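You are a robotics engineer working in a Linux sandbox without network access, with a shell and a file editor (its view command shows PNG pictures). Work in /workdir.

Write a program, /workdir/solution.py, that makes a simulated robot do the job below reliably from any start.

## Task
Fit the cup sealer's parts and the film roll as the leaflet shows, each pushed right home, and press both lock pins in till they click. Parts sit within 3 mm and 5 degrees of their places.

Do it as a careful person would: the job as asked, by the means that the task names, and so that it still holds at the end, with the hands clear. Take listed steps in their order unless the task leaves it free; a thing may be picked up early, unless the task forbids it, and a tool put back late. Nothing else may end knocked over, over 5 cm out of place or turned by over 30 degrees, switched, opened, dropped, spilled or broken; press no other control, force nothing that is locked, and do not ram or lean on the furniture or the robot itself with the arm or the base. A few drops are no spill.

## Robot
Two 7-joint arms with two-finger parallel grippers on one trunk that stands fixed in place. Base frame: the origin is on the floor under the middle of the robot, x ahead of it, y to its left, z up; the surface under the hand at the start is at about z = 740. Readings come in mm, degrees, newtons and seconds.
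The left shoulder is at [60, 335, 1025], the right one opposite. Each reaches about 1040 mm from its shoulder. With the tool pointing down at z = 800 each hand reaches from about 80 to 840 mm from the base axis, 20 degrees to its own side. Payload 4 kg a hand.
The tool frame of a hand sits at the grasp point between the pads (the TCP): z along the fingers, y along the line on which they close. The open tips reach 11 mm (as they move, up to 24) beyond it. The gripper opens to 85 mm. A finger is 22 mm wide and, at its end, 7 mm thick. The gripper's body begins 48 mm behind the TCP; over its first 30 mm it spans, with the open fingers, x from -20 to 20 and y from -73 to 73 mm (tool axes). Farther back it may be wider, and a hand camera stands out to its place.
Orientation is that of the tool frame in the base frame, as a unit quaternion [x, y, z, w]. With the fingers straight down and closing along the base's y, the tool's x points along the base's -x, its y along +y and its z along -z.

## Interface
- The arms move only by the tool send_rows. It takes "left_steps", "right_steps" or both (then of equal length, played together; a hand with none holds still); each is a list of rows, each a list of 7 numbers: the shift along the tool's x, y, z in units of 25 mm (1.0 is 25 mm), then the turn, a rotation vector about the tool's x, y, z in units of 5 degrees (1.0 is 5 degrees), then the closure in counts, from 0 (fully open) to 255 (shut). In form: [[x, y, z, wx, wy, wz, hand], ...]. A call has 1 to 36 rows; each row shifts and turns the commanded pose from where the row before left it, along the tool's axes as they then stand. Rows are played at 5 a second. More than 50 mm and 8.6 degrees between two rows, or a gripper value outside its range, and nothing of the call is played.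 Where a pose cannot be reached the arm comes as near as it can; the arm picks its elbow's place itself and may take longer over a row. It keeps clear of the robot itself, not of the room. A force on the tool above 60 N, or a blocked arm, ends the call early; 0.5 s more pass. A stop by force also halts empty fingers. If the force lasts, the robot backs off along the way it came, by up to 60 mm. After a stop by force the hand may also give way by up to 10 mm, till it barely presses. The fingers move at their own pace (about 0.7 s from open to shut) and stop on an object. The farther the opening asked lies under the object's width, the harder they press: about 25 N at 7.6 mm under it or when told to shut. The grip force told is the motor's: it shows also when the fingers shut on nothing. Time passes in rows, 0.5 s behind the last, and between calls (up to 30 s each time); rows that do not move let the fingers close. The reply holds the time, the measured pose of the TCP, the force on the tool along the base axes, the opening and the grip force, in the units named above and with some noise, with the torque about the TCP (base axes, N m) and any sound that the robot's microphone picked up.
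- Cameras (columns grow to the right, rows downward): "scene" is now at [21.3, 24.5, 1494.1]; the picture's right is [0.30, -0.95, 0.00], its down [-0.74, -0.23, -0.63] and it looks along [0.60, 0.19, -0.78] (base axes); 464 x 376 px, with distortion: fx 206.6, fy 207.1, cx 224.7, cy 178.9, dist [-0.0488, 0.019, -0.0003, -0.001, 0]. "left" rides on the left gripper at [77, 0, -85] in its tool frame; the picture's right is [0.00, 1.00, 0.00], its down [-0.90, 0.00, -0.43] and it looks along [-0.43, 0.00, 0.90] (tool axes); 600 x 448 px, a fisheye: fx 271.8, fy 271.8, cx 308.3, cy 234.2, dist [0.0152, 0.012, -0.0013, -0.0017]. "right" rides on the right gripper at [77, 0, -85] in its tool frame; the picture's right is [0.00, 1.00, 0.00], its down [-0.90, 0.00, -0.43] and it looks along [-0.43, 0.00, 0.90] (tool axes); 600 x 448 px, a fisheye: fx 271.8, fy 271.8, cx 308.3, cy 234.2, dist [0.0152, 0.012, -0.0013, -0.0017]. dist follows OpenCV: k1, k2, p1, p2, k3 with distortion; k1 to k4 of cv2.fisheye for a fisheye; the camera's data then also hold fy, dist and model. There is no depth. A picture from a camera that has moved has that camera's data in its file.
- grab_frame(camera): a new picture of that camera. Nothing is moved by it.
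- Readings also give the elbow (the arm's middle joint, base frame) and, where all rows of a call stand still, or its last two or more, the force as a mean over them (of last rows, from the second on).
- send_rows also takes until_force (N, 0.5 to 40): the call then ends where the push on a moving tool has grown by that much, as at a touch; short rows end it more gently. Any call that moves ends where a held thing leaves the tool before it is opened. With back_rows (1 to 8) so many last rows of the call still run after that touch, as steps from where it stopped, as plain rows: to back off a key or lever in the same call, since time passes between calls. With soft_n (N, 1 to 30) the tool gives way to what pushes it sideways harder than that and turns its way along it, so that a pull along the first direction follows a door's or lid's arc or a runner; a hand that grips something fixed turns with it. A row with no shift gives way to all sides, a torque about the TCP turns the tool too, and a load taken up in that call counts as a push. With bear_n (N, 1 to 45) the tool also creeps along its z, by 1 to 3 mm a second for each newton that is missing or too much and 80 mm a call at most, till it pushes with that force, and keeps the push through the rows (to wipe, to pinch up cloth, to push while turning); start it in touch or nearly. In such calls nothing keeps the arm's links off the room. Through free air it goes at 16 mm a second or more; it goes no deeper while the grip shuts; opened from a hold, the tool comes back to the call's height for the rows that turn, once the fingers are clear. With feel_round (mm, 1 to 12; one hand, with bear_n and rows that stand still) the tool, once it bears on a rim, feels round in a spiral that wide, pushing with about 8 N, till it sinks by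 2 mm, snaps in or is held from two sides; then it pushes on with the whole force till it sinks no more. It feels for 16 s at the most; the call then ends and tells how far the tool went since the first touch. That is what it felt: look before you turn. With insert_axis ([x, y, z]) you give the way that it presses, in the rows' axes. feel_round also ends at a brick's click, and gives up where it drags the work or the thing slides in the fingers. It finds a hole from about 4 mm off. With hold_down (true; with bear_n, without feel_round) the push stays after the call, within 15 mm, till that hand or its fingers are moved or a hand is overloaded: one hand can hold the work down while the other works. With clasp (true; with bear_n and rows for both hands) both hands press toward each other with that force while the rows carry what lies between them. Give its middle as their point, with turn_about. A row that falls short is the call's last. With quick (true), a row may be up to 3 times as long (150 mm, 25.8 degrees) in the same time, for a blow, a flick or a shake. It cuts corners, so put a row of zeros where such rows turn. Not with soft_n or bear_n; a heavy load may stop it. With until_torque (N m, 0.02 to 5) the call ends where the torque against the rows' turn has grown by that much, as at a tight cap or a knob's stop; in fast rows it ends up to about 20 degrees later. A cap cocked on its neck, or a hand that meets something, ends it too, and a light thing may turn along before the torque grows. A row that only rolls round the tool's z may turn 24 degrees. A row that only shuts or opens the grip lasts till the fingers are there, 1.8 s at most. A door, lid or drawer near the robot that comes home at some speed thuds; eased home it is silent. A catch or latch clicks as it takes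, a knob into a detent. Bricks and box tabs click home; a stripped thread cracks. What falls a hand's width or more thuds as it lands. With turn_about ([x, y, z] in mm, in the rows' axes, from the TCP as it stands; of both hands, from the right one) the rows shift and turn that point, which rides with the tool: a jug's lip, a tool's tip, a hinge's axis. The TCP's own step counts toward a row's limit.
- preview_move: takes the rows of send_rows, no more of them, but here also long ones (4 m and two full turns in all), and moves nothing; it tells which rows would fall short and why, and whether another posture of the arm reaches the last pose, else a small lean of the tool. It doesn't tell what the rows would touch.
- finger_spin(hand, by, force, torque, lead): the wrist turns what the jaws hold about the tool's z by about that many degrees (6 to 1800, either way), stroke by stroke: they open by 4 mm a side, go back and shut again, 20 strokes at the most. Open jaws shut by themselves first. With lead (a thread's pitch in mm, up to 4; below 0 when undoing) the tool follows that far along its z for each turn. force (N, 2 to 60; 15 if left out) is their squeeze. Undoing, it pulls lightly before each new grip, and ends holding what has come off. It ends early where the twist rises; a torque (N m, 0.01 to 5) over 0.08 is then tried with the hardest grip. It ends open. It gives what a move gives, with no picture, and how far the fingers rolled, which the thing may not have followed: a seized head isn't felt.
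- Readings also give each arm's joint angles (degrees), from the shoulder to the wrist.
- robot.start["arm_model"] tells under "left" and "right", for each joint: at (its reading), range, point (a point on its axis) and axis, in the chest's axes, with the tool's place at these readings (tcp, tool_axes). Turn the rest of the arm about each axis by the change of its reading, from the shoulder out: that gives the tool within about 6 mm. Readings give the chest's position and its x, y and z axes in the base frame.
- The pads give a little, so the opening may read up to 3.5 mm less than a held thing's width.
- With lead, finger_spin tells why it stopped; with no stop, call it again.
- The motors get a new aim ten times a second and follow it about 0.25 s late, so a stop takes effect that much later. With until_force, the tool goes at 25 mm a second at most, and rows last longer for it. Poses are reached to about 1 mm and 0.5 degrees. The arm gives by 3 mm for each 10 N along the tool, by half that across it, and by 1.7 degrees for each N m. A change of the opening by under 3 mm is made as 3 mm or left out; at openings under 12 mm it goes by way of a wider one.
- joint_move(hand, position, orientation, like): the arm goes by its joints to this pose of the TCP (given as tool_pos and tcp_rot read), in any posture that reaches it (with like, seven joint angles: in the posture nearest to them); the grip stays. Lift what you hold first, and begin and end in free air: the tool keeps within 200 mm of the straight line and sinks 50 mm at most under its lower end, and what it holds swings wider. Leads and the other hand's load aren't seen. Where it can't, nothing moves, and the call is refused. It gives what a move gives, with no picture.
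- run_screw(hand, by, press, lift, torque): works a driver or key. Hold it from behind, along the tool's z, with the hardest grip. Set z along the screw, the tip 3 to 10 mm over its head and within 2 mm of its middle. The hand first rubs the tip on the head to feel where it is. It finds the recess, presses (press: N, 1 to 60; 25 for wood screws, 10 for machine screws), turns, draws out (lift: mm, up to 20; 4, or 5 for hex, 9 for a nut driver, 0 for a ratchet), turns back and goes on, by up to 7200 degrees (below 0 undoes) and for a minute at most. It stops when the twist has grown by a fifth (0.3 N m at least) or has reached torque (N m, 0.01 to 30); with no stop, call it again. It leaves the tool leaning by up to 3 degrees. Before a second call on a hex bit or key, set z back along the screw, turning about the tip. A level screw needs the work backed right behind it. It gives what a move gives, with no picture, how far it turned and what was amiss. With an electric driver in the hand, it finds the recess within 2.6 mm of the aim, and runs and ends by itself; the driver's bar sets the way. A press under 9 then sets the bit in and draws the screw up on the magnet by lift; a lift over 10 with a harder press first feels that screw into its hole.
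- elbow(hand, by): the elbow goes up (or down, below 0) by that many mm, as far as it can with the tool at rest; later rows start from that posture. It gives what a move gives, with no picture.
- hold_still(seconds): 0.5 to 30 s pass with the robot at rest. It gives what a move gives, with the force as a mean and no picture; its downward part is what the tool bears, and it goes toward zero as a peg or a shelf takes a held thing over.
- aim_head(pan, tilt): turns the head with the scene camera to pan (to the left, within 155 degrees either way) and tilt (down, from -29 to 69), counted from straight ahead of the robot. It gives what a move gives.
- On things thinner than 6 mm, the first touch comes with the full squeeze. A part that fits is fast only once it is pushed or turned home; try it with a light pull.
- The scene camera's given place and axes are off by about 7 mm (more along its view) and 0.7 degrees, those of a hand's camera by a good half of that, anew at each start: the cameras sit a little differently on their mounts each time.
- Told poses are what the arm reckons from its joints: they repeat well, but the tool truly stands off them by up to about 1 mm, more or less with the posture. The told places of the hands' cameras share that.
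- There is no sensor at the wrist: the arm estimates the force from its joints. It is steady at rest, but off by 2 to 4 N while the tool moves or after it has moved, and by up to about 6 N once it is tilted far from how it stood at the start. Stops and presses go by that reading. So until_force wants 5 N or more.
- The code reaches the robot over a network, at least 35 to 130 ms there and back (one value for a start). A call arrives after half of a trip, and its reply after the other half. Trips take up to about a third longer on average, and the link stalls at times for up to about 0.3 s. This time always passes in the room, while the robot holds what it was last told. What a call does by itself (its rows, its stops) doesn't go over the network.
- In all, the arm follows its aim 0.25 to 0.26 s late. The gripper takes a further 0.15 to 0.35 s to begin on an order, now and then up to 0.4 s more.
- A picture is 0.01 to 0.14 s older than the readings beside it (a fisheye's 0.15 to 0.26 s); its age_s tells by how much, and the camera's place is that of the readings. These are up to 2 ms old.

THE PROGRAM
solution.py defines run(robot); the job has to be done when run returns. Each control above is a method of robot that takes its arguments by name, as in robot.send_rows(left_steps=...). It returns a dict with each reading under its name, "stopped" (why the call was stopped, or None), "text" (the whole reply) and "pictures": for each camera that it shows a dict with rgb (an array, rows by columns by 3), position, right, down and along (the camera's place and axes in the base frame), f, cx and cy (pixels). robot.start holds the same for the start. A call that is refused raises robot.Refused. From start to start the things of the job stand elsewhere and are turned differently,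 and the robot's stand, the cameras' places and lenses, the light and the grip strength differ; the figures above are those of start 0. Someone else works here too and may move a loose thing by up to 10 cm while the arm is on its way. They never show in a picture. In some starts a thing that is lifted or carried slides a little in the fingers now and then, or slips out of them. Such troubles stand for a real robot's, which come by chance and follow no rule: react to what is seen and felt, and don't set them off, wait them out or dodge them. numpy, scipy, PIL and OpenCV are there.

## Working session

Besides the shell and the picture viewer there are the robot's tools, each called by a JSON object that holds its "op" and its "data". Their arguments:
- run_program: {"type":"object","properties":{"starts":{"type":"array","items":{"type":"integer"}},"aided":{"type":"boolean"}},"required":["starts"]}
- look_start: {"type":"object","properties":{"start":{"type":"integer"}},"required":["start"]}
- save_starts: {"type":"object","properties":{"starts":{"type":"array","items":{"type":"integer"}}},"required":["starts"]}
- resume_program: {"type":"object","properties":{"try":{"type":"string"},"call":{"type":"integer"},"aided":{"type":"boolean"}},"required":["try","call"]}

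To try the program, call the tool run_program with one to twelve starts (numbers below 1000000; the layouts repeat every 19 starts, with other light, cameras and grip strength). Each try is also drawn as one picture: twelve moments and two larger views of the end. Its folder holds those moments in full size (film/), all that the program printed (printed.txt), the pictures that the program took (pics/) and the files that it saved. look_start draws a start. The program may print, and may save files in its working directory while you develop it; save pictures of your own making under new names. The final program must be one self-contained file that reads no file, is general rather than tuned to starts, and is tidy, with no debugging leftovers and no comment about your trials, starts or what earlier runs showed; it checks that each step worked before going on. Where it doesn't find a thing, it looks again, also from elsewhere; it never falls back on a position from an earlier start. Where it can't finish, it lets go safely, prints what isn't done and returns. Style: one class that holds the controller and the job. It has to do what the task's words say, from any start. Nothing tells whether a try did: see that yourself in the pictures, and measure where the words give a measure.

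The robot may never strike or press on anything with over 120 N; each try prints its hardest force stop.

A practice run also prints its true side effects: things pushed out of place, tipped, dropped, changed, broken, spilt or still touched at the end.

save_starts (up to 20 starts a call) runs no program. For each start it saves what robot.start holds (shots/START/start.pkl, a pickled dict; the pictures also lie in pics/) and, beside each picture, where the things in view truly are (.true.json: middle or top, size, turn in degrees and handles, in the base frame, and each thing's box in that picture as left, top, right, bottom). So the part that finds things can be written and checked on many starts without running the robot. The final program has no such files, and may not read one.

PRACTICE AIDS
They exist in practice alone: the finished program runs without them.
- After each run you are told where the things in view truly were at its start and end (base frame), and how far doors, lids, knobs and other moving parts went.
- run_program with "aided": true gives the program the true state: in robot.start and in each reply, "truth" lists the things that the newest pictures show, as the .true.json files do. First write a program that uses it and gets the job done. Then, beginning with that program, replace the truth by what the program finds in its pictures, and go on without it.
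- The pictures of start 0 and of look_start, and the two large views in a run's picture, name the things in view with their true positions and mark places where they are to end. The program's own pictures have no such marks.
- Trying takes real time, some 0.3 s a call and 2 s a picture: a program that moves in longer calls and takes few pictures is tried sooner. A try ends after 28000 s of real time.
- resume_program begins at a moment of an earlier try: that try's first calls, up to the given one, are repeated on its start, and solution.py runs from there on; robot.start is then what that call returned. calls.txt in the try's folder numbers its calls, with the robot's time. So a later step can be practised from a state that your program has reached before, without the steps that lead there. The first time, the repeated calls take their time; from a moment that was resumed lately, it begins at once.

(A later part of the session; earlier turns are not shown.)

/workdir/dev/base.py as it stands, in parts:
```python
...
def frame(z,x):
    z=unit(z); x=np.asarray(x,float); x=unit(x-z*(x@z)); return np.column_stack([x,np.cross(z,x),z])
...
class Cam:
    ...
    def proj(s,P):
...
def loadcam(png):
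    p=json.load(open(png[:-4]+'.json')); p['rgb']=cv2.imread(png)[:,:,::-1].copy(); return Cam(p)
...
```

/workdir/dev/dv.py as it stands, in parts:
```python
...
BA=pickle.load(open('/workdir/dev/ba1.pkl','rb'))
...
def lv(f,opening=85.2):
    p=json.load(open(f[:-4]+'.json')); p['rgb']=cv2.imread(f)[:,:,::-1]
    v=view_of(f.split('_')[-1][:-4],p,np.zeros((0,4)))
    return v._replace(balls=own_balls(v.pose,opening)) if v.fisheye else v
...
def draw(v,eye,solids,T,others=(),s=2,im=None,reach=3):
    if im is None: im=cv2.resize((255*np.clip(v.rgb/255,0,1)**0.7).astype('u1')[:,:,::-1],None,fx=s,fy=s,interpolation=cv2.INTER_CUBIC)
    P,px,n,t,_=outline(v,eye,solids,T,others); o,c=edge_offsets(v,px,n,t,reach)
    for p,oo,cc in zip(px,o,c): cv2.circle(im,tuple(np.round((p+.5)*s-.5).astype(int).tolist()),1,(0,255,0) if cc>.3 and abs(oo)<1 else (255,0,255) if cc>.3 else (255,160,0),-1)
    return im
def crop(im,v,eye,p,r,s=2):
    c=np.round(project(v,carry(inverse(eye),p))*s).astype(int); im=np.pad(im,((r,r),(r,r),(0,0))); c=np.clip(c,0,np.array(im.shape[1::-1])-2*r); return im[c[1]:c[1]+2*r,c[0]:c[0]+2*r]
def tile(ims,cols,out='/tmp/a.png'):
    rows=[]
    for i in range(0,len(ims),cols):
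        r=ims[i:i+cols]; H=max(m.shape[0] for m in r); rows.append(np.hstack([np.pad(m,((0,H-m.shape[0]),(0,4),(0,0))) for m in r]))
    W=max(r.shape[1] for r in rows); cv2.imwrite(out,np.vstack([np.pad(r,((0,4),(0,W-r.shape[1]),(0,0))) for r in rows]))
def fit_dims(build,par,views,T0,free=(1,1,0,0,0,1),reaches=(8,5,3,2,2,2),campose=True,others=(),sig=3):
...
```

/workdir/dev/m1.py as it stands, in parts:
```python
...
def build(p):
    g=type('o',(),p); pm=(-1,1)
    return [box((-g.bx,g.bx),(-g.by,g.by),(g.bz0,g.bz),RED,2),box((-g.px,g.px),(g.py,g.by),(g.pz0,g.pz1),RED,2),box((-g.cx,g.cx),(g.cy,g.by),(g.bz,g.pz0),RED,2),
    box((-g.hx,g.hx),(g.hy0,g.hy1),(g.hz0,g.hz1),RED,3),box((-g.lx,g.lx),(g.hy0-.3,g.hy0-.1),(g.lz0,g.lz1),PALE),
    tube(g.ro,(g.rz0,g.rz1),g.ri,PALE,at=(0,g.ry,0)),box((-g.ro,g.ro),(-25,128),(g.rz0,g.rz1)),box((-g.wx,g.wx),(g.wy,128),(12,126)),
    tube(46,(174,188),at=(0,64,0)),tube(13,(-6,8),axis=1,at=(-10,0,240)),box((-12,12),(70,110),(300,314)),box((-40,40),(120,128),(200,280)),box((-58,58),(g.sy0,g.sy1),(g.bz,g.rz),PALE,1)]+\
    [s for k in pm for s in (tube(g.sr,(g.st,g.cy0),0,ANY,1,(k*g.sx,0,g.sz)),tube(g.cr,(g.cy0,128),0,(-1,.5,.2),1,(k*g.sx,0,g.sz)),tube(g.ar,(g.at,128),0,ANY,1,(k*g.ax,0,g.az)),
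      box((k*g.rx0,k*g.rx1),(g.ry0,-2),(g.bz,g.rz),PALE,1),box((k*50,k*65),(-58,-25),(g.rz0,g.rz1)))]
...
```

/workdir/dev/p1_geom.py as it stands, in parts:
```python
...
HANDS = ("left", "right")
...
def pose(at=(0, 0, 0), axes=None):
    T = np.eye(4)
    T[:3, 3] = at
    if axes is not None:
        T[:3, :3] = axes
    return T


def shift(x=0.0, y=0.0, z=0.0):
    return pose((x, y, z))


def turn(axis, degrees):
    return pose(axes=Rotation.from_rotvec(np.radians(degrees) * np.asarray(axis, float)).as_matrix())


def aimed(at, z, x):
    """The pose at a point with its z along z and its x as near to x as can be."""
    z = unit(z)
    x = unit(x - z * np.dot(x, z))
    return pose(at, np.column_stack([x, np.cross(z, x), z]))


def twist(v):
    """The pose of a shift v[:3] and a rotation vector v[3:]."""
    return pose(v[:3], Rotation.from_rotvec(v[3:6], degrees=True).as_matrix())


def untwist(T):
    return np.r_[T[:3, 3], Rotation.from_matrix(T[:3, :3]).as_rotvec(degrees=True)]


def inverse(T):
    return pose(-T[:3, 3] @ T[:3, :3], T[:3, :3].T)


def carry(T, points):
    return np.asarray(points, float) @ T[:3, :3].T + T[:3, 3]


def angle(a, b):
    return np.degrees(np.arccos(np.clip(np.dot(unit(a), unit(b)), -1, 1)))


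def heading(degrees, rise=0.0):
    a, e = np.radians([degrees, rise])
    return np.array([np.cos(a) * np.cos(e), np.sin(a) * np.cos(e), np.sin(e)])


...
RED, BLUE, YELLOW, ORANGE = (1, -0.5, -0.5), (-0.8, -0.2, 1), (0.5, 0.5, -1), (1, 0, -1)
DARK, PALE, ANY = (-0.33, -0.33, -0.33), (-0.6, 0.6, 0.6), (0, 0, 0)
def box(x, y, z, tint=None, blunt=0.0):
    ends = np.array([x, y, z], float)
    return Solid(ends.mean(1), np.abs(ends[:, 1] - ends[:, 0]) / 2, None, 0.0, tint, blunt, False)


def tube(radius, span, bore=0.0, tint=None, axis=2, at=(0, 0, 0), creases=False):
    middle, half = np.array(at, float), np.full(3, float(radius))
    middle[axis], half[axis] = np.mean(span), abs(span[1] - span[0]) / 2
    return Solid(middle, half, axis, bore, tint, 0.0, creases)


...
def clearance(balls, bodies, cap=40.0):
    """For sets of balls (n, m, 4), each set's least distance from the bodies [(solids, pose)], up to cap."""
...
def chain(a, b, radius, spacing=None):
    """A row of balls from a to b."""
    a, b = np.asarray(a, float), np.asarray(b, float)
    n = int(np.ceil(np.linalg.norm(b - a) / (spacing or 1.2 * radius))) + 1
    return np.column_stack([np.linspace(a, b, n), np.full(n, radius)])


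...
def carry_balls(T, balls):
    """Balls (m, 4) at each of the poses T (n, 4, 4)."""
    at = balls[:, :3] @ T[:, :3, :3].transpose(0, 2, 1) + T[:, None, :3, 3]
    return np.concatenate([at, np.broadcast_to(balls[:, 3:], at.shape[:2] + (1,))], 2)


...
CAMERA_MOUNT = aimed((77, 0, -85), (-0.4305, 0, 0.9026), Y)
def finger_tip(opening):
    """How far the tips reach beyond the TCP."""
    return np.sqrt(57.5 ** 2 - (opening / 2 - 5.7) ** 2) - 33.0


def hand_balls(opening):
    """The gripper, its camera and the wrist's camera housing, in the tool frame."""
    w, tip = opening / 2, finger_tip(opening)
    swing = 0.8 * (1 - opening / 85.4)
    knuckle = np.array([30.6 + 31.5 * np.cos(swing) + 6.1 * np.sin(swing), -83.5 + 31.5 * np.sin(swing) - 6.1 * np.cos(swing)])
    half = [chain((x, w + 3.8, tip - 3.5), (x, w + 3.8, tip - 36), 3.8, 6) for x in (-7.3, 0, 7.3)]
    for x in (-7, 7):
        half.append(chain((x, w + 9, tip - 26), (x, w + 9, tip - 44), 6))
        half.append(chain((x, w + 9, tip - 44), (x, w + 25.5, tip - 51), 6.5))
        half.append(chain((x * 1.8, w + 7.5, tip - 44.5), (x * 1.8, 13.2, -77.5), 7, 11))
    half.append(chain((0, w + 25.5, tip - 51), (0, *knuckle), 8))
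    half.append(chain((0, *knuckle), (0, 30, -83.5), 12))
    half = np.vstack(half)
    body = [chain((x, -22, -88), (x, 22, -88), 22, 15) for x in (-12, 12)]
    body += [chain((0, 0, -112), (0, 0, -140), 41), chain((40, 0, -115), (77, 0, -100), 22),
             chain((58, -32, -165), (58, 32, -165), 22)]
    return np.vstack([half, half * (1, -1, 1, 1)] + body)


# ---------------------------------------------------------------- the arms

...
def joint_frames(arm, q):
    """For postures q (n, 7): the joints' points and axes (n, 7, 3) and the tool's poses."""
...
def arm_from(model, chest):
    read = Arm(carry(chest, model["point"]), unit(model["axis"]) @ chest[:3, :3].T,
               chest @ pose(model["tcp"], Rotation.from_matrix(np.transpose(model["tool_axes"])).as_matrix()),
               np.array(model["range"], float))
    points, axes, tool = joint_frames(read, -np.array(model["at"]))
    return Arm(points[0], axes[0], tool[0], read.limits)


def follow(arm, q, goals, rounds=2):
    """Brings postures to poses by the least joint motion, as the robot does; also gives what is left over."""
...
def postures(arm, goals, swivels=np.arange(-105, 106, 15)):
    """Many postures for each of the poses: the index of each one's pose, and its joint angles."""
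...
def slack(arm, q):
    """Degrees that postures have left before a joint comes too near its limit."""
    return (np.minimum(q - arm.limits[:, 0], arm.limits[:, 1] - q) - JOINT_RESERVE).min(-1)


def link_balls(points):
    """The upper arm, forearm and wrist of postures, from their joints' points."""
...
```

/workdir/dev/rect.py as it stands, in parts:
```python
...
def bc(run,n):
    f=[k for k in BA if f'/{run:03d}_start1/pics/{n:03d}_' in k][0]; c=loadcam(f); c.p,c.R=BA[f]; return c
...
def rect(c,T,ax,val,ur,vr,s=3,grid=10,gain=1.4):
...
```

View /tmp/b.png

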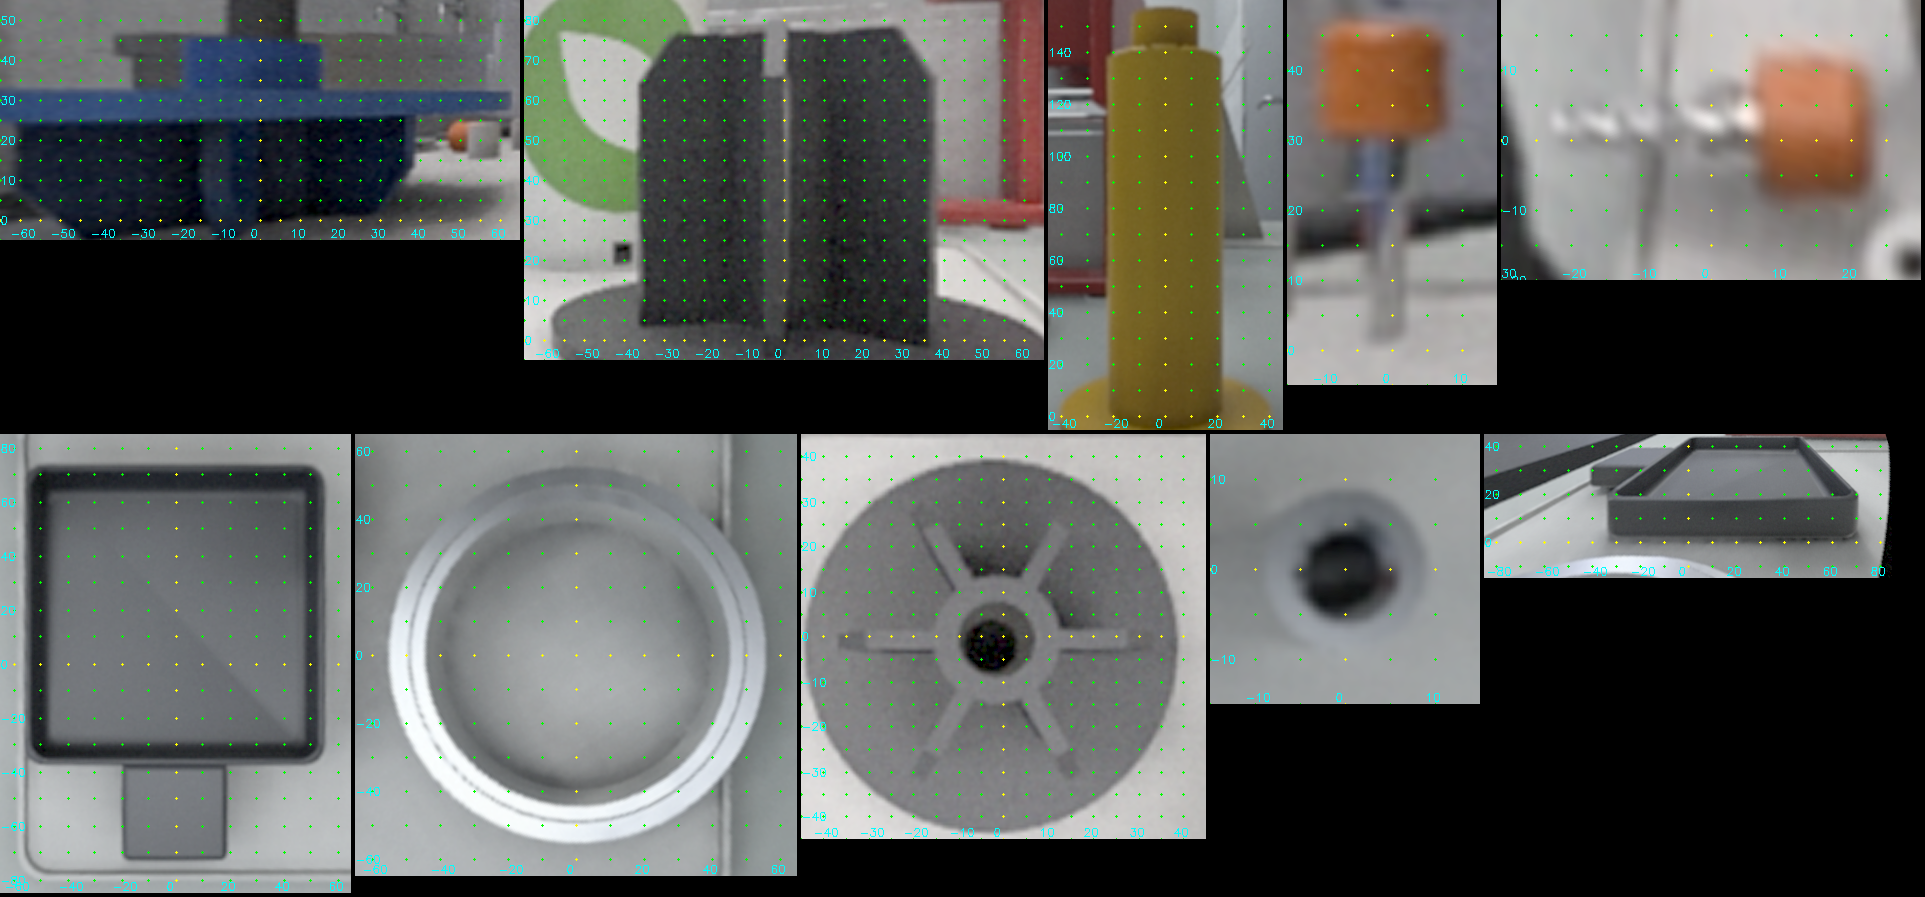

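```bash
cd /workdir/dev; cat > m2.py <<'EOF'
from dv import *
import m1
S=pickle.load(open('S1.pkl','rb')); SE=(m1.build(m1.par),S)
allv=[(lv(f),pose(*BA[f])) for f in BA if '004_' not in f or 'right' in f or int(f.split('/')[-1][:3])<21]
def near(p,d,lo=0): return [(v,e) for v,e in allv if lo<np.linalg.norm(e[:3,3]-p)<d and angle(p-e[:3,3],e[:3,2])<55]
def o(p): return type('o',(),p)
out=[]
def go(name,build,par,p,yaw=0,d=330,free=(1,1,0,0,0,0),r=130):
    p=np.array(p,float); vs=near(p+Z*20,d); print(name,len(vs))
    q,T,vs=fit_dims(lambda q:build(o(q)),par,vs,pose(p)@turn(Z,yaw),free,(5,3,2,2,2),campose=False,others=[SE],sig=2)
    vs=sorted(vs,key=lambda a:np.linalg.norm(a[1][:3,3]-p)); 
    for v,e in vs[1:3]: out.append(crop(draw(v,e,build(o(q)),T,s=2),v,e,p+Z*25,r))
go('inner',lambda g:[tube(g.R,(0,g.t),0,DARK),tube(g.h,(5,g.H),g.b,ANY,creases=True),box((-37,37),(-2,2),(5,64))],dict(R=58,t=5,h=15,H=75,b=8.6),(485,384,746),-89)
go('outer',lambda g:[tube(g.R,(g.z0,g.z1),0,BLUE),tube(g.h,(31,g.H),g.b,BLUE,creases=True)],dict(R=58,z0=26,z1=31,h=16,H=43,b=8.6),(297,408,746))
go('roll',lambda g:[tube(g.R,(0,g.H),0,ANY),tube(g.c,(g.H-.1,g.H+.1),g.b,ANY,creases=True)],dict(R=48,H=130,c=41,b=38),(402,263,746))
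go('spool',lambda g:[tube(g.R,(0,g.t),0,YELLOW),tube(g.r,(5,g.h),0,YELLOW),tube(g.n,(137,g.H),g.b,YELLOW,creases=True)],dict(R=40,t=5,r=22,h=137,n=13,H=153,b=8.6),(641,-315,740),d=380)
go('pin',lambda g:[tube(g.R,(g.z0,g.z1),0,ORANGE),tube(g.c,(g.h,30),0,ANY),tube(g.s,(0,19),0,ANY)],dict(R=8,z0=30,z1=45,c=4.2,h=19,s=2.5),(328,276,746),d=260)
go('pan',lambda g:[box((-g.w,g.w),(g.y0,74),(0,g.H),DARK,2),box((-g.hw,g.hw),(g.y1,-38),(g.z0,g.z1),DARK,1)],dict(w=56,y0=-38,H=18,hw=19,y1=-74,z0=4,z1=16),(348,-243,746),-90,free=(1,1,0,0,0,1))
go('ring',lambda g:[tube(g.R,(g.z0,g.z1),47,ANY,creases=True),tube(g.c,(g.z1,g.H),g.b,ANY,creases=True),tube(g.s,(0,g.z0),g.b,ANY)],dict(R=58,z0=8,z1=12,c=50,H=22,b=45,s=48.5),(344,-379,746))
go('roller',lambda g:[tube(g.R,(0,g.H),g.b,ANY,creases=True)],dict(R=9,H=135,b=4.6),(516,-285,746))
ims=[]
b=hand_balls(85.2)
from rect import bc,rect
import re
Tl=[l for l in open('../runs/005_start1/printed.txt')]
tile(out,8)
EOF
python3 m2.py; python3 - <<'EOF'
import sys; sys.path.insert(0,'/workdir/dev')
import os; os.chdir('/workdir/dev')
from rect import *
best=None
ims=[]
c1,c2=bc(5,153),bc(5,157)
for a in (0,45,-45):
    T=aimed((330,480,1100),-Z,heading(a)); c=loadcam('../runs/005_start1/pics/153_right.png'); print(a, carry(inverse(T),c1.p), carry(inverse(T),c2.p), carry(inverse(T),bc(5,145).p))
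T=aimed((330,480,1100),-Z,heading(-45))
b=hand_balls(85.2)
for c,ax in ((c1,0),(c2,1),(bc(5,145),0)):
    im=cv2.resize((255*(c.rgb[:,:,::-1]/255)**.6).astype('u1'),None,fx=3,fy=3,interpolation=cv2.INTER_CUBIC); P=carry(T,b[:,:3]); uv=c.proj(P); r=b[:,3]*272/np.linalg.norm(P-c.p,axis=1)
    m=np.zeros(im.shape[:2],'u1')
    for p,rr in zip(uv,r): cv2.circle(m,tuple((p*3+1).astype(int).tolist()),int(rr*3),255,-1)
    cv2.drawContours(im,cv2.findContours(m,cv2.RETR_LIST,1)[0],-1,(0,255,0),1)
    x,y=(c.proj(carry(T,(20,0,-85)))*3).astype(int); ims.append(im[y-290:y+290,x-310:x+310])
tile(ims,3,'/tmp/b.png')
EOF
```

```text
inner 8
R=57.46(0.06) t=6.24(0.13) h=14.01(0.06) H=75.84(0.05) b=8.27(0.08)
pose [484.5  385.53 746.     0.     0.   -89.  ] med 0.2687426319474458
outer 7
R=57.84(0.05) z0=27.13(0.08) z1=32.29(0.07) h=12.96(0.10) H=44.14(0.15) b=8.42(0.10)
pose [297.13 407.3  746.     0.     0.     0.  ] med 0.31605523753246223
roll 5
R=47.78(0.07) H=130.68(0.08) c=40.70(0.08) b=37.70(0.09)
pose [402.34 264.28 746.     0.     0.     0.  ] med 0.3294758365993633
spool 8
R=39.61(0.11) t=4.46(0.26) r=21.85(0.05) h=137.01(0.26) n=12.99(0.06) H=153.20(0.14) b=8.38(0.08)
pose [ 640.81 -315.27  740.      0.      0.      0.  ] med 0.2883800383176845
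pin 1
R=8.00(2.00) z0=30.00(2.00) z1=45.00(2.00) c=4.20(2.00) h=19.00(2.00) s=2.09(0.32)
pose [327.29 276.84 746.     0.     0.     0.  ] med 0.07836904883197994
pan 8
w=56.73(0.08) y0=-37.89(0.27) H=16.80(0.11) hw=19.78(0.12) y1=-73.60(0.26) z0=5.46(0.24) z1=16.97(0.14)
pose [ 348.08 -242.59  746.     -0.     -0.    -90.01] med 0.2656004694713953
ring 5
R=58.23(0.04) z0=13.15(0.31) z1=13.91(0.10) c=50.01(0.04) H=22.14(0.08) b=44.89(0.04) s=48.50(2.00)
pose [ 344.24 -379.22  746.      0.      0.      0.  ] med 0.2747593921298918
roller 11
R=8.82(0.04) H=135.49(0.13) b=5.62(0.15)
pose [ 515.92 -284.96  746.      0.      0.      0.  ] med 0.33086969174402525
0 [-144.72  253.21  -92.62] [ 203.68  203.91 -139.65] [ -0.37 293.3  -90.93]
45 [-281.38   76.72  -92.62] [  -0.16  288.21 -139.65] [-207.66  207.14  -90.93]
-45 [ 76.72 281.38 -92.62] [ 288.21    0.16 -139.65] [207.14 207.66 -90.93]
```

View /tmp/a.png

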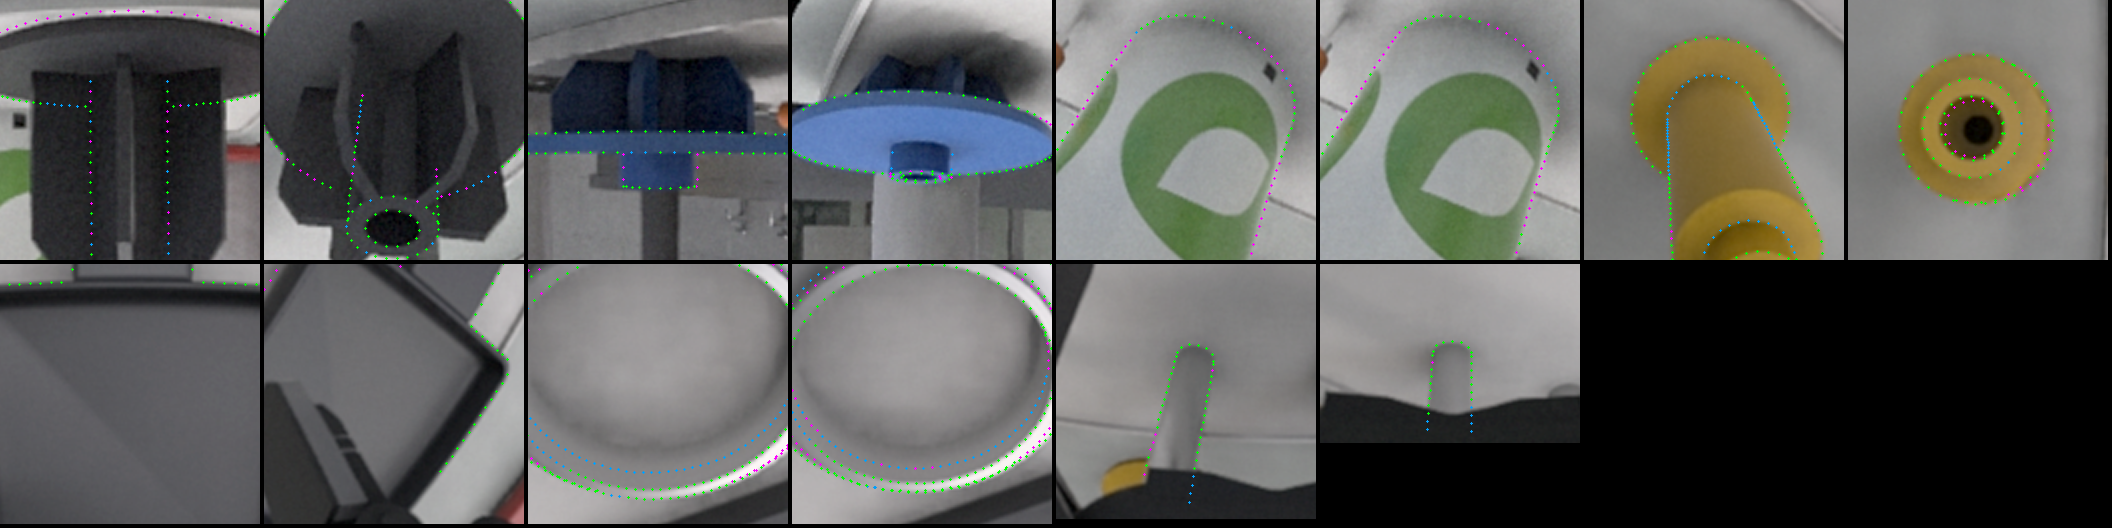

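View /tmp/b.png

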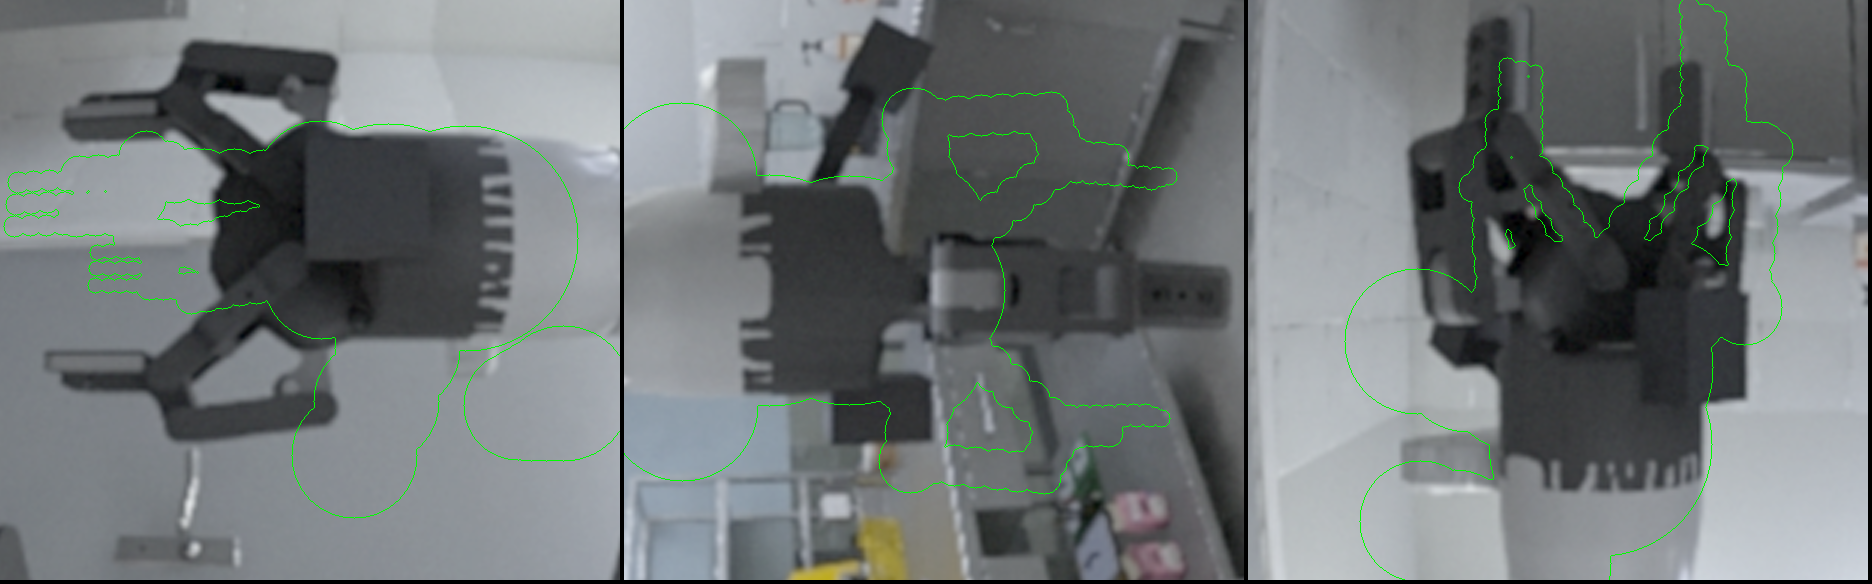

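```bash
cd /workdir/dev; python3 - <<'EOF'
from rect import *
T=aimed((330,480,1100),-Z,heading(45))
tile([rect(bc(5,157),T,1,0,(-70,110),(-210,20),3,10,2),rect(bc(5,153),T,0,-10,(-90,90),(-210,20),3,10,2),rect(bc(5,153),T,0,-52,(-50,50),(-160,-40),3,10,2.2)],3,'/tmp/b.png')
EOF
```

```text
(no output)
```

View /tmp/b.png

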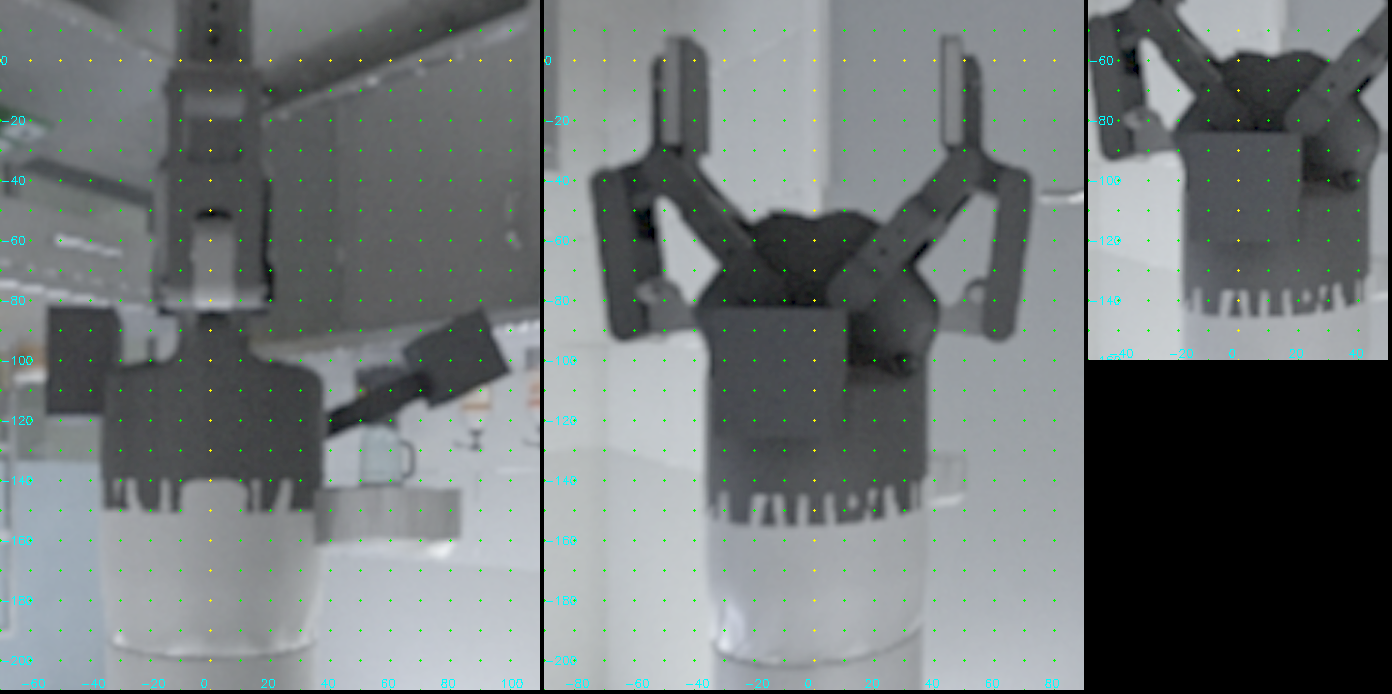

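```bash
cd /workdir/dev
python3 - <<'EOF'
from rect import *
c=bc(3,0) if 0 else None
f='../runs/003_start1/pics/000_left.png'; c=loadcam(f); c.p,c.R=BA[f]
tile([rect(bc(5,81),pose(),2,740,(-250,350),(-450,450),0.8,50,1.8),rect(c,pose(),2,740,(-100,950),(-650,700),0.55,50),rect(bc(5,81),pose(),0,0,(-450,450),(650,1250),0.8,50,1.8)],3,'/tmp/b.png')
EOF
```

```text
(no output)
```

View /tmp/b.png

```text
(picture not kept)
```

```bash
cd /workdir/dev; ls
python3 - <<'EOF'
s=open('p1_geom.py').read()
old=s[s.index('def hand_balls'):s.index('# ---------------------------------------------------------------- the arms')]
new='''def finger_balls(opening):
    """Both fingers with their links, in the tool frame."""
    w, tip = opening / 2, finger_tip(opening)
    swing = 0.8 * (1 - opening / 85.4)
    knuckle = (30.6 + 32.1 * np.cos(swing - 0.19), -83.5 + 32.1 * np.sin(swing - 0.19))
    half = [chain((x, w + 3.3, tip - 3.3), (x, w + 3.3, tip - 36), 3.4, 7) for x in (-7.8, 0, 7.8)]
    for side in (-1, 1):
        half += [chain((side * 4, w + 9, tip - 12), (side * 4, w + 9, tip - 38), 4.6, 9),
                 chain((side * 7, w + 9, tip - 44), (side * 7, w + 17, tip - 47), 6.5, 9),
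                 chain((side * 12.5, w + 4, tip - 47), (side * 12.5, 13.2, -77.5), 7, 12),
                 chain((side * 10, w + 25.5, tip - 52), (side * 10, *knuckle), 7.5, 12)]
    half = np.vstack(half + [chain((0, *knuckle), (0, 36, -85), 10, 14)])
    return np.vstack([half, half * (1, -1, 1, 1)])


PALM_BALLS = np.vstack([chain((0, -12, -66), (0, 12, -66), 17, 12), chain((0, -20, -85), (0, 20, -85), 22, 20)])
WRIST_BALLS = np.vstack([chain((0, 0, -122), (0, 0, -160), 41, 20), chain((45, 0, -118), (82, 0, -99), 19),
                         chain((58, -32, -156), (58, 32, -156), 20)]
                        + [chain((-41, y, -93), (-41, y, -110), 14) for y in (-10, 10)])


def hand_balls(opening):
    return np.vstack([finger_balls(opening), PALM_BALLS, WRIST_BALLS])


'''
open('p1_geom.py','w').write(s.replace(old,new))
EOF
cat > p3_models.py <<'EOF'


# ---------------------------------------------------------------- the sealer and its parts

# The sealer's frame: on the table under its middle, x to the right as seen from its front, y to its back.
SPINDLE_X, SPINDLE_Z, SPINDLE_TIP, COLLAR_Y, PIN_Y = 118.15, 240.2, -58.0, 120.0, -40.0
AXLE_X, AXLE_Z, AXLE_TIP, PLATE_Y = 82.15, 156.4, -20.0, 126.0
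HOLDER_Y, HOLDER_Z, BASE_Z, STOP_Y = -72.3, 138.3, 21.0, -14.7
SEALER = [
    box((-108.9, 108.9), (-138.9, 138.9), (4.4, 21.7), RED, 2), box((-110, 110), (-140, 140), (0, 4)),
    box((-149.5, 149.5), (PLATE_Y, 139), (141.9, 280.3), RED, 2), box((-99.9, 99.9), (PLATE_Y, 139), (21, 142), RED, 2),
    box((-51.8, 51.8), (5.2, 123.5), (186.9, 300), RED, 3), box((-43.8, 43.8), (4.9, 5.1), (194.4, 291.4), PALE),
    tube(65.9, (128, HOLDER_Z), 49.5, PALE, at=(0, HOLDER_Y, 0)), box((-66, 66), (-21, PLATE_Y), (128, HOLDER_Z)),
    box((-65, 65), (-2, PLATE_Y), (21, 128)), tube(46, (174, 187), at=(0, 64, 0)),
    tube(13, (-8, 5), axis=1, at=(-10, 0, 240)), box((-14, 14), (65, 108), (300, 315)),
    box((-7, 7), (35, 75), (315, 355)), box((-13, 13), (-8, 48), (335, 398)),
    box((-57, 57), (STOP_Y, -9.7), (21.7, 25), PALE, 1),
] + [solid for side in (-1, 1) for solid in (
    tube(7.9, (SPINDLE_TIP + 3, COLLAR_Y), 0, ANY, 1, (side * SPINDLE_X, 0, SPINDLE_Z)),
    tube(17.6, (COLLAR_Y, PLATE_Y), 0, (-1, 0.5, 0.2), 1, (side * SPINDLE_X, 0, SPINDLE_Z)),
    tube(3.9, (AXLE_TIP + 1.5, PLATE_Y), 0, ANY, 1, (side * AXLE_X, 0, AXLE_Z)),
    box((side * 57.3, side * 61.9), (-132, -2), (21.7, 25), PALE, 1), box((side * 50, side * 66), (-58, -21), (128, HOLDER_Z)))]

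# A part's frame: under its middle as it stands upright; the pan's handle is at -y, the inner disc has ribs along x.
PARTS = {
    "pan": [box((-56.5, 56.5), (-38, 74), (0, 17), DARK, 2), box((-19.8, 19.8), (-73.7, -38), (5.5, 17), DARK, 1)],
    "ring": [tube(48.5, (0, 10), 45), tube(58.1, (10, 14), 46, ANY, creases=True), tube(50, (14, 22), 45, ANY, creases=True)],
    "roller": [tube(8.85, (0, 135), 4.8, ANY, creases=True)],
    "inner disc": [tube(57.6, (0, 5), 8.4, DARK), tube(14, (74.8, 75), 8.4, ANY, creases=True), tube(14, (5, 75), 8.4),
                   tube(36.5, (5, 63), 14), tube(29, (63, 74), 14)],
    "roll": [tube(47.9, (0, 130), 41, ANY), tube(40.8, (129.8, 130.1), 37.8, ANY, creases=True), tube(41, (0, 129.8), 37.8)],
    "outer disc": [tube(57.9, (26, 31), 8.4, BLUE), tube(13, (31, 43), 8.4, BLUE, creases=True), tube(36.5, (0, 26), 8.4)],
    "spool": [tube(39.7, (0, 4.6), 8.4, YELLOW), tube(21.9, (4.6, 137), 8.4, YELLOW),
              tube(13, (137, 153), 8.4, YELLOW, creases=True)],
    "pin": [tube(2.4, (0, 19), 0, ANY), tube(4.2, (19, 30), 0, ANY), tube(8, (30, 45), 0, ORANGE)],
}


def on_shaft(x, y, z):
    return pose((x, y, z)) @ turn(X, 90)


# The leaflet's steps: the part, its place in the sealer's frame, the way it comes from and how far it slides.
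Step = namedtuple("Step", "name kind home way_out travel")
STEPS = [
    Step("drip pan", "pan", shift(0, STOP_Y - 74.3, BASE_Z), -Y, 70),
    Step("cup ring", "ring", shift(0, HOLDER_Y, HOLDER_Z - 10), Z, 10),
    Step("left guide roller", "roller", on_shaft(-AXLE_X, PLATE_Y, AXLE_Z), -Y, PLATE_Y - AXLE_TIP),
    Step("right guide roller", "roller", on_shaft(AXLE_X, PLATE_Y, AXLE_Z), -Y, PLATE_Y - AXLE_TIP),
    Step("inner reel disc", "inner disc", on_shaft(-SPINDLE_X, COLLAR_Y, SPINDLE_Z), -Y, COLLAR_Y - SPINDLE_TIP),
    Step("film roll", "roll", on_shaft(-SPINDLE_X, COLLAR_Y - 5, SPINDLE_Z), -Y, COLLAR_Y - 5 - SPINDLE_TIP),
    Step("outer reel disc", "outer disc", on_shaft(-SPINDLE_X, COLLAR_Y - 109, SPINDLE_Z), -Y, COLLAR_Y - 109 - SPINDLE_TIP),
    Step("take-up spool", "spool", on_shaft(SPINDLE_X, COLLAR_Y, SPINDLE_Z), -Y, COLLAR_Y - SPINDLE_TIP),
    Step("left lock pin", "pin", shift(-SPINDLE_X, PIN_Y, SPINDLE_Z + 8 - 19), Z, 19),
    Step("right lock pin", "pin", shift(SPINDLE_X, PIN_Y, SPINDLE_Z + 8 - 19), Z, 19),
]

# The leaflet's frame: the middle of its foot, y along the foot, z up along its face.
LEAFLET = [box((0, 2), (-212, 212), (0, 305), ANY), box((2, 25), (-212, 212), (0, 305))]
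LEAFLET_LEAN = 27.0
EOF
cat > feas.py <<'EOF'
import json,pickle,sys,time
exec(''.join(open(f'/workdir/dev/{f}.py').read() for f in ('p1_geom','p2_vis','p3_models')))
np.set_printoptions(precision=1,suppress=True,linewidth=170)
KIND={'cup sealer':'sealer','drip pan':'pan','cup ring':'ring','guide roller':'roller','inner reel disc':'inner disc','sealing film roll':'roll','outer reel disc':'outer disc','take-up spool':'spool','lock pin':'pin'}
def truth(s):
    seen={}
    for c in ['scene','left','right']:
        for t in json.load(open(f'/workdir/shots/{s}/pics/000_{c}.true.json'))['things']: seen[(t['name'],tuple(t['centre']))]=t
    out=[]
    for t in seen.values():
        if t['name'] not in KIND: continue
        c=t['centre']; T=pose((c[0],c[1],t['foot_top_z'][0]))@turn(Z,t['yaw'])
        if t['tilt']>45: T=pose(c)@turn(Z,t['yaw']-90)@turn(Y,90)@shift(0,0,-22.5)
        out.append((KIND[t['name']],T))
    return out
if __name__=='__main__':
  st=pickle.load(open('/workdir/shots/1/start.pkl','rb')); chest=pose(st['chest position']); arms={h:arm_from(st['arm_model'][h],chest) for h in HANDS}
  for s in range(19):
    tr=truth(s); S=[T for k,T in tr if k=='sealer'][0]; r=[T for k,T in tr if k=='roller']; r=min(r,key=lambda T:T[1,3])
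    fixed=[([box((-400,1500),(-1500,1500),(0,740)),tube(30,(700,1600),at=(-70,0,0)),tube(50,(700,1085),at=(60,335,0)),tube(50,(700,1085),at=(60,-335,0))],pose()),(LEAFLET,pose((r[0,3]+89,r[1,3]+672,740))@turn(Y,27)),(SEALER,S)]
    st_=STEPS[5]; line_=f'{s:2d} {S[:2,3]} '
    for h in HANDS:
      for al in (0,15,30,45,60):
        ok=0; best=-99
        G=[shift(0,43,130-15)@turn(Y,sg*al)@turn(X,180)@turn(Z,f)@shift(0,0,-24) for sg in (1,-1) for f in (0,180)]
        C=np.array([S@st_.home@turn(Z,ph)@g for ph in range(0,360,30) for g in G]); w=S[:3,:3]@st_.way_out
        i,q=postures(arms[h],pose(w*20)@C); m=np.full(len(q),99.)
        for d in np.linspace(20,190,8):
            q,e=follow(arms[h],q,pose(w*d)@C[i],3); P,_,T=joint_frames(arms[h],q); L=link_balls(P)
            m=np.minimum(m,np.where((e<2)&(slack(arms[h],q)>-2),np.minimum(clearance(carry_balls(T,WRIST_BALLS),fixed),clearance(L[:,5:],fixed)),-99))
        line_+=f' {h[0]}{al}:{len(set(i[m>10])):2d}'
    print(line_)
EOF
time python3 feas.py
```

```text
S1.pkl
ba.py
ba1.pkl
base.py
dv.py
e1.py
e2.py
e3.py
kin0.py
m1.py
m2.py
mont.py
p1_geom.py
p2_vis.py
rect.py
tri.py
 0 [523. 112.]  l0:16 l15:14 l30:14 l45:16 l60:11 r0: 0 r15: 0 r30: 0 r45: 0 r60: 0
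 1 [477.  -2.]  l0: 0 l15: 0 l30: 4 l45:13 l60:13 r0:28 r15:17 r30: 8 r45:14 r60:12
 2 [582.  89.]  l0: 0 l15: 0 l30:14 l45:14 l60:19 r0:28 r15:25 r30:22 r45:18 r60:11
 3 [533.  66.]  l0: 0 l15: 7 l30:14 l45:14 l60:13 r0:48 r15:29 r30:24 r45:20 r60:13
 4 [536.  62.]  l0: 0 l15: 2 l30:14 l45:14 l60:13 r0:48 r15:29 r30:24 r45:20 r60:13
 5 [478.  54.]  l0: 0 l15: 0 l30: 4 l45:14 l60:11 r0:32 r15:19 r30: 8 r45:17 r60:10
 6 [682. 108.]  l0: 0 l15: 0 l30:18 l45:22 l60:25 r0:48 r15:41 r30:26 r45:16 r60: 9
 7 [481.  49.]  l0: 0 l15: 0 l30: 6 l45:14 l60:11 r0:20 r15:20 r30:12 r45:17 r60:11
 8 [474.  -4.]  l0: 0 l15: 0 l30: 4 l45:15 l60:13 r0: 0 r15:18 r30: 8 r45:14 r60:12
 9 [547. 100.]  l0: 0 l15: 0 l30: 8 l45: 8 l60:16 r0:48 r15:31 r30:26 r45:18 r60:15
10 [490.  50.]  l0: 0 l15: 4 l30: 6 l45:14 l60:11 r0:48 r15:24 r30:12 r45:17 r60:11
11 [475. 101.]  l0: 0 l15: 0 l30: 0 l45: 2 l60: 6 r0:48 r15:33 r30:26 r45:18 r60:12
12 [468.  69.]  l0: 0 l15: 0 l30: 2 l45:13 l60:11 r0:16 r15:16 r30: 9 r45:17 r60:11
13 [501.  54.]  l0: 0 l15: 0 l30:14 l45:14 l60:11 r0:36 r15:22 r30:17 r45:17 r60:12
14 [484.  99.]  l0: 0 l15: 0 l30: 6 l45:14 l60:11 r0:32 r15:21 r30:10 r45:17 r60:13
15 [520.   7.]  l0: 4 l15: 3 l30:18 l45:15 l60:13 r0:36 r15:28 r30:21 r45:14 r60:12
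16 [562.  61.]  l0: 0 l15: 0 l30:14 l45:14 l60:15 r0:36 r15:25 r30:22 r45:20 r60:11
17 [663.   0.]  l0: 8 l15: 7 l30:13 l45:12 l60: 9 r0: 0 r15: 0 r30: 0 r45: 0 r60: 0
18 [563.  51.]  l0: 0 l15:12 l30:17 l45:14 l60:13 r0:48 r15:33 r30:23 r45:20 r60:13
real	0m58.394s
user	0m56.409s
sys	0m0.837s
```

```bash
cd /workdir/dev
cat > m3.py <<'EOF'
from dv import *
# pads in the tool frame, seen by the calibrated cameras
for hand in ('left','right'):
    vs=[]
    for f in BA:
        if hand in f and '005_' in f or hand in f and '004_' in f and 'right' in f:
            v=lv(f); vs.append((v,inverse(v.pose)@pose(*BA[f])))
    m=np.median([untwist(e) for v,e in vs],0); print(hand,m)
    vs=[(v._replace(balls=np.zeros((0,4))),CAMERA_MOUNT@twist(m)) for v,e in vs[::2]]
    def build(p):
        g=type('o',(),p)
        return [s for k in (-1,1) for s in (box((-g.x,g.x),(k*g.y0,k*g.y1),(-28,g.z),DARK,0.0),box((-8,8),(k*49,k*56),(-30,2)),box((-19,19),(k*35,k*75),(-60,-30)))]
    p,T,_=fit_dims(build,dict(x=11,y0=42.6,y1=49.2,z=9),vs,pose(),(1,1,0,0,0,0),(6,3,2,2),campose=False)
    if hand=='left': ims=[]
    ims.append(draw(*vs[3],build(p),T,s=4)[1050:1600,500:2000])
tile(ims,1)
EOF
python3 m3.py
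```

```text
left [ 4.98  1.77  0.53 -0.21 -0.1   0.01]
x=9.60(0.25) y0=41.99(1.08) y1=50.09(1.28) z=8.94(2.41)
pose [0.43 0.02 0.   0.   0.   0.  ] med 0.12579664280294828
right [ 1.82 -0.49  7.08  0.09 -0.02 -0.38]
x=9.51(0.26) y0=41.98(1.13) y1=50.21(1.35) z=8.88(2.34)
pose [0.45 0.41 0.   0.   0.   0.  ] med 0.10330200270989694
```

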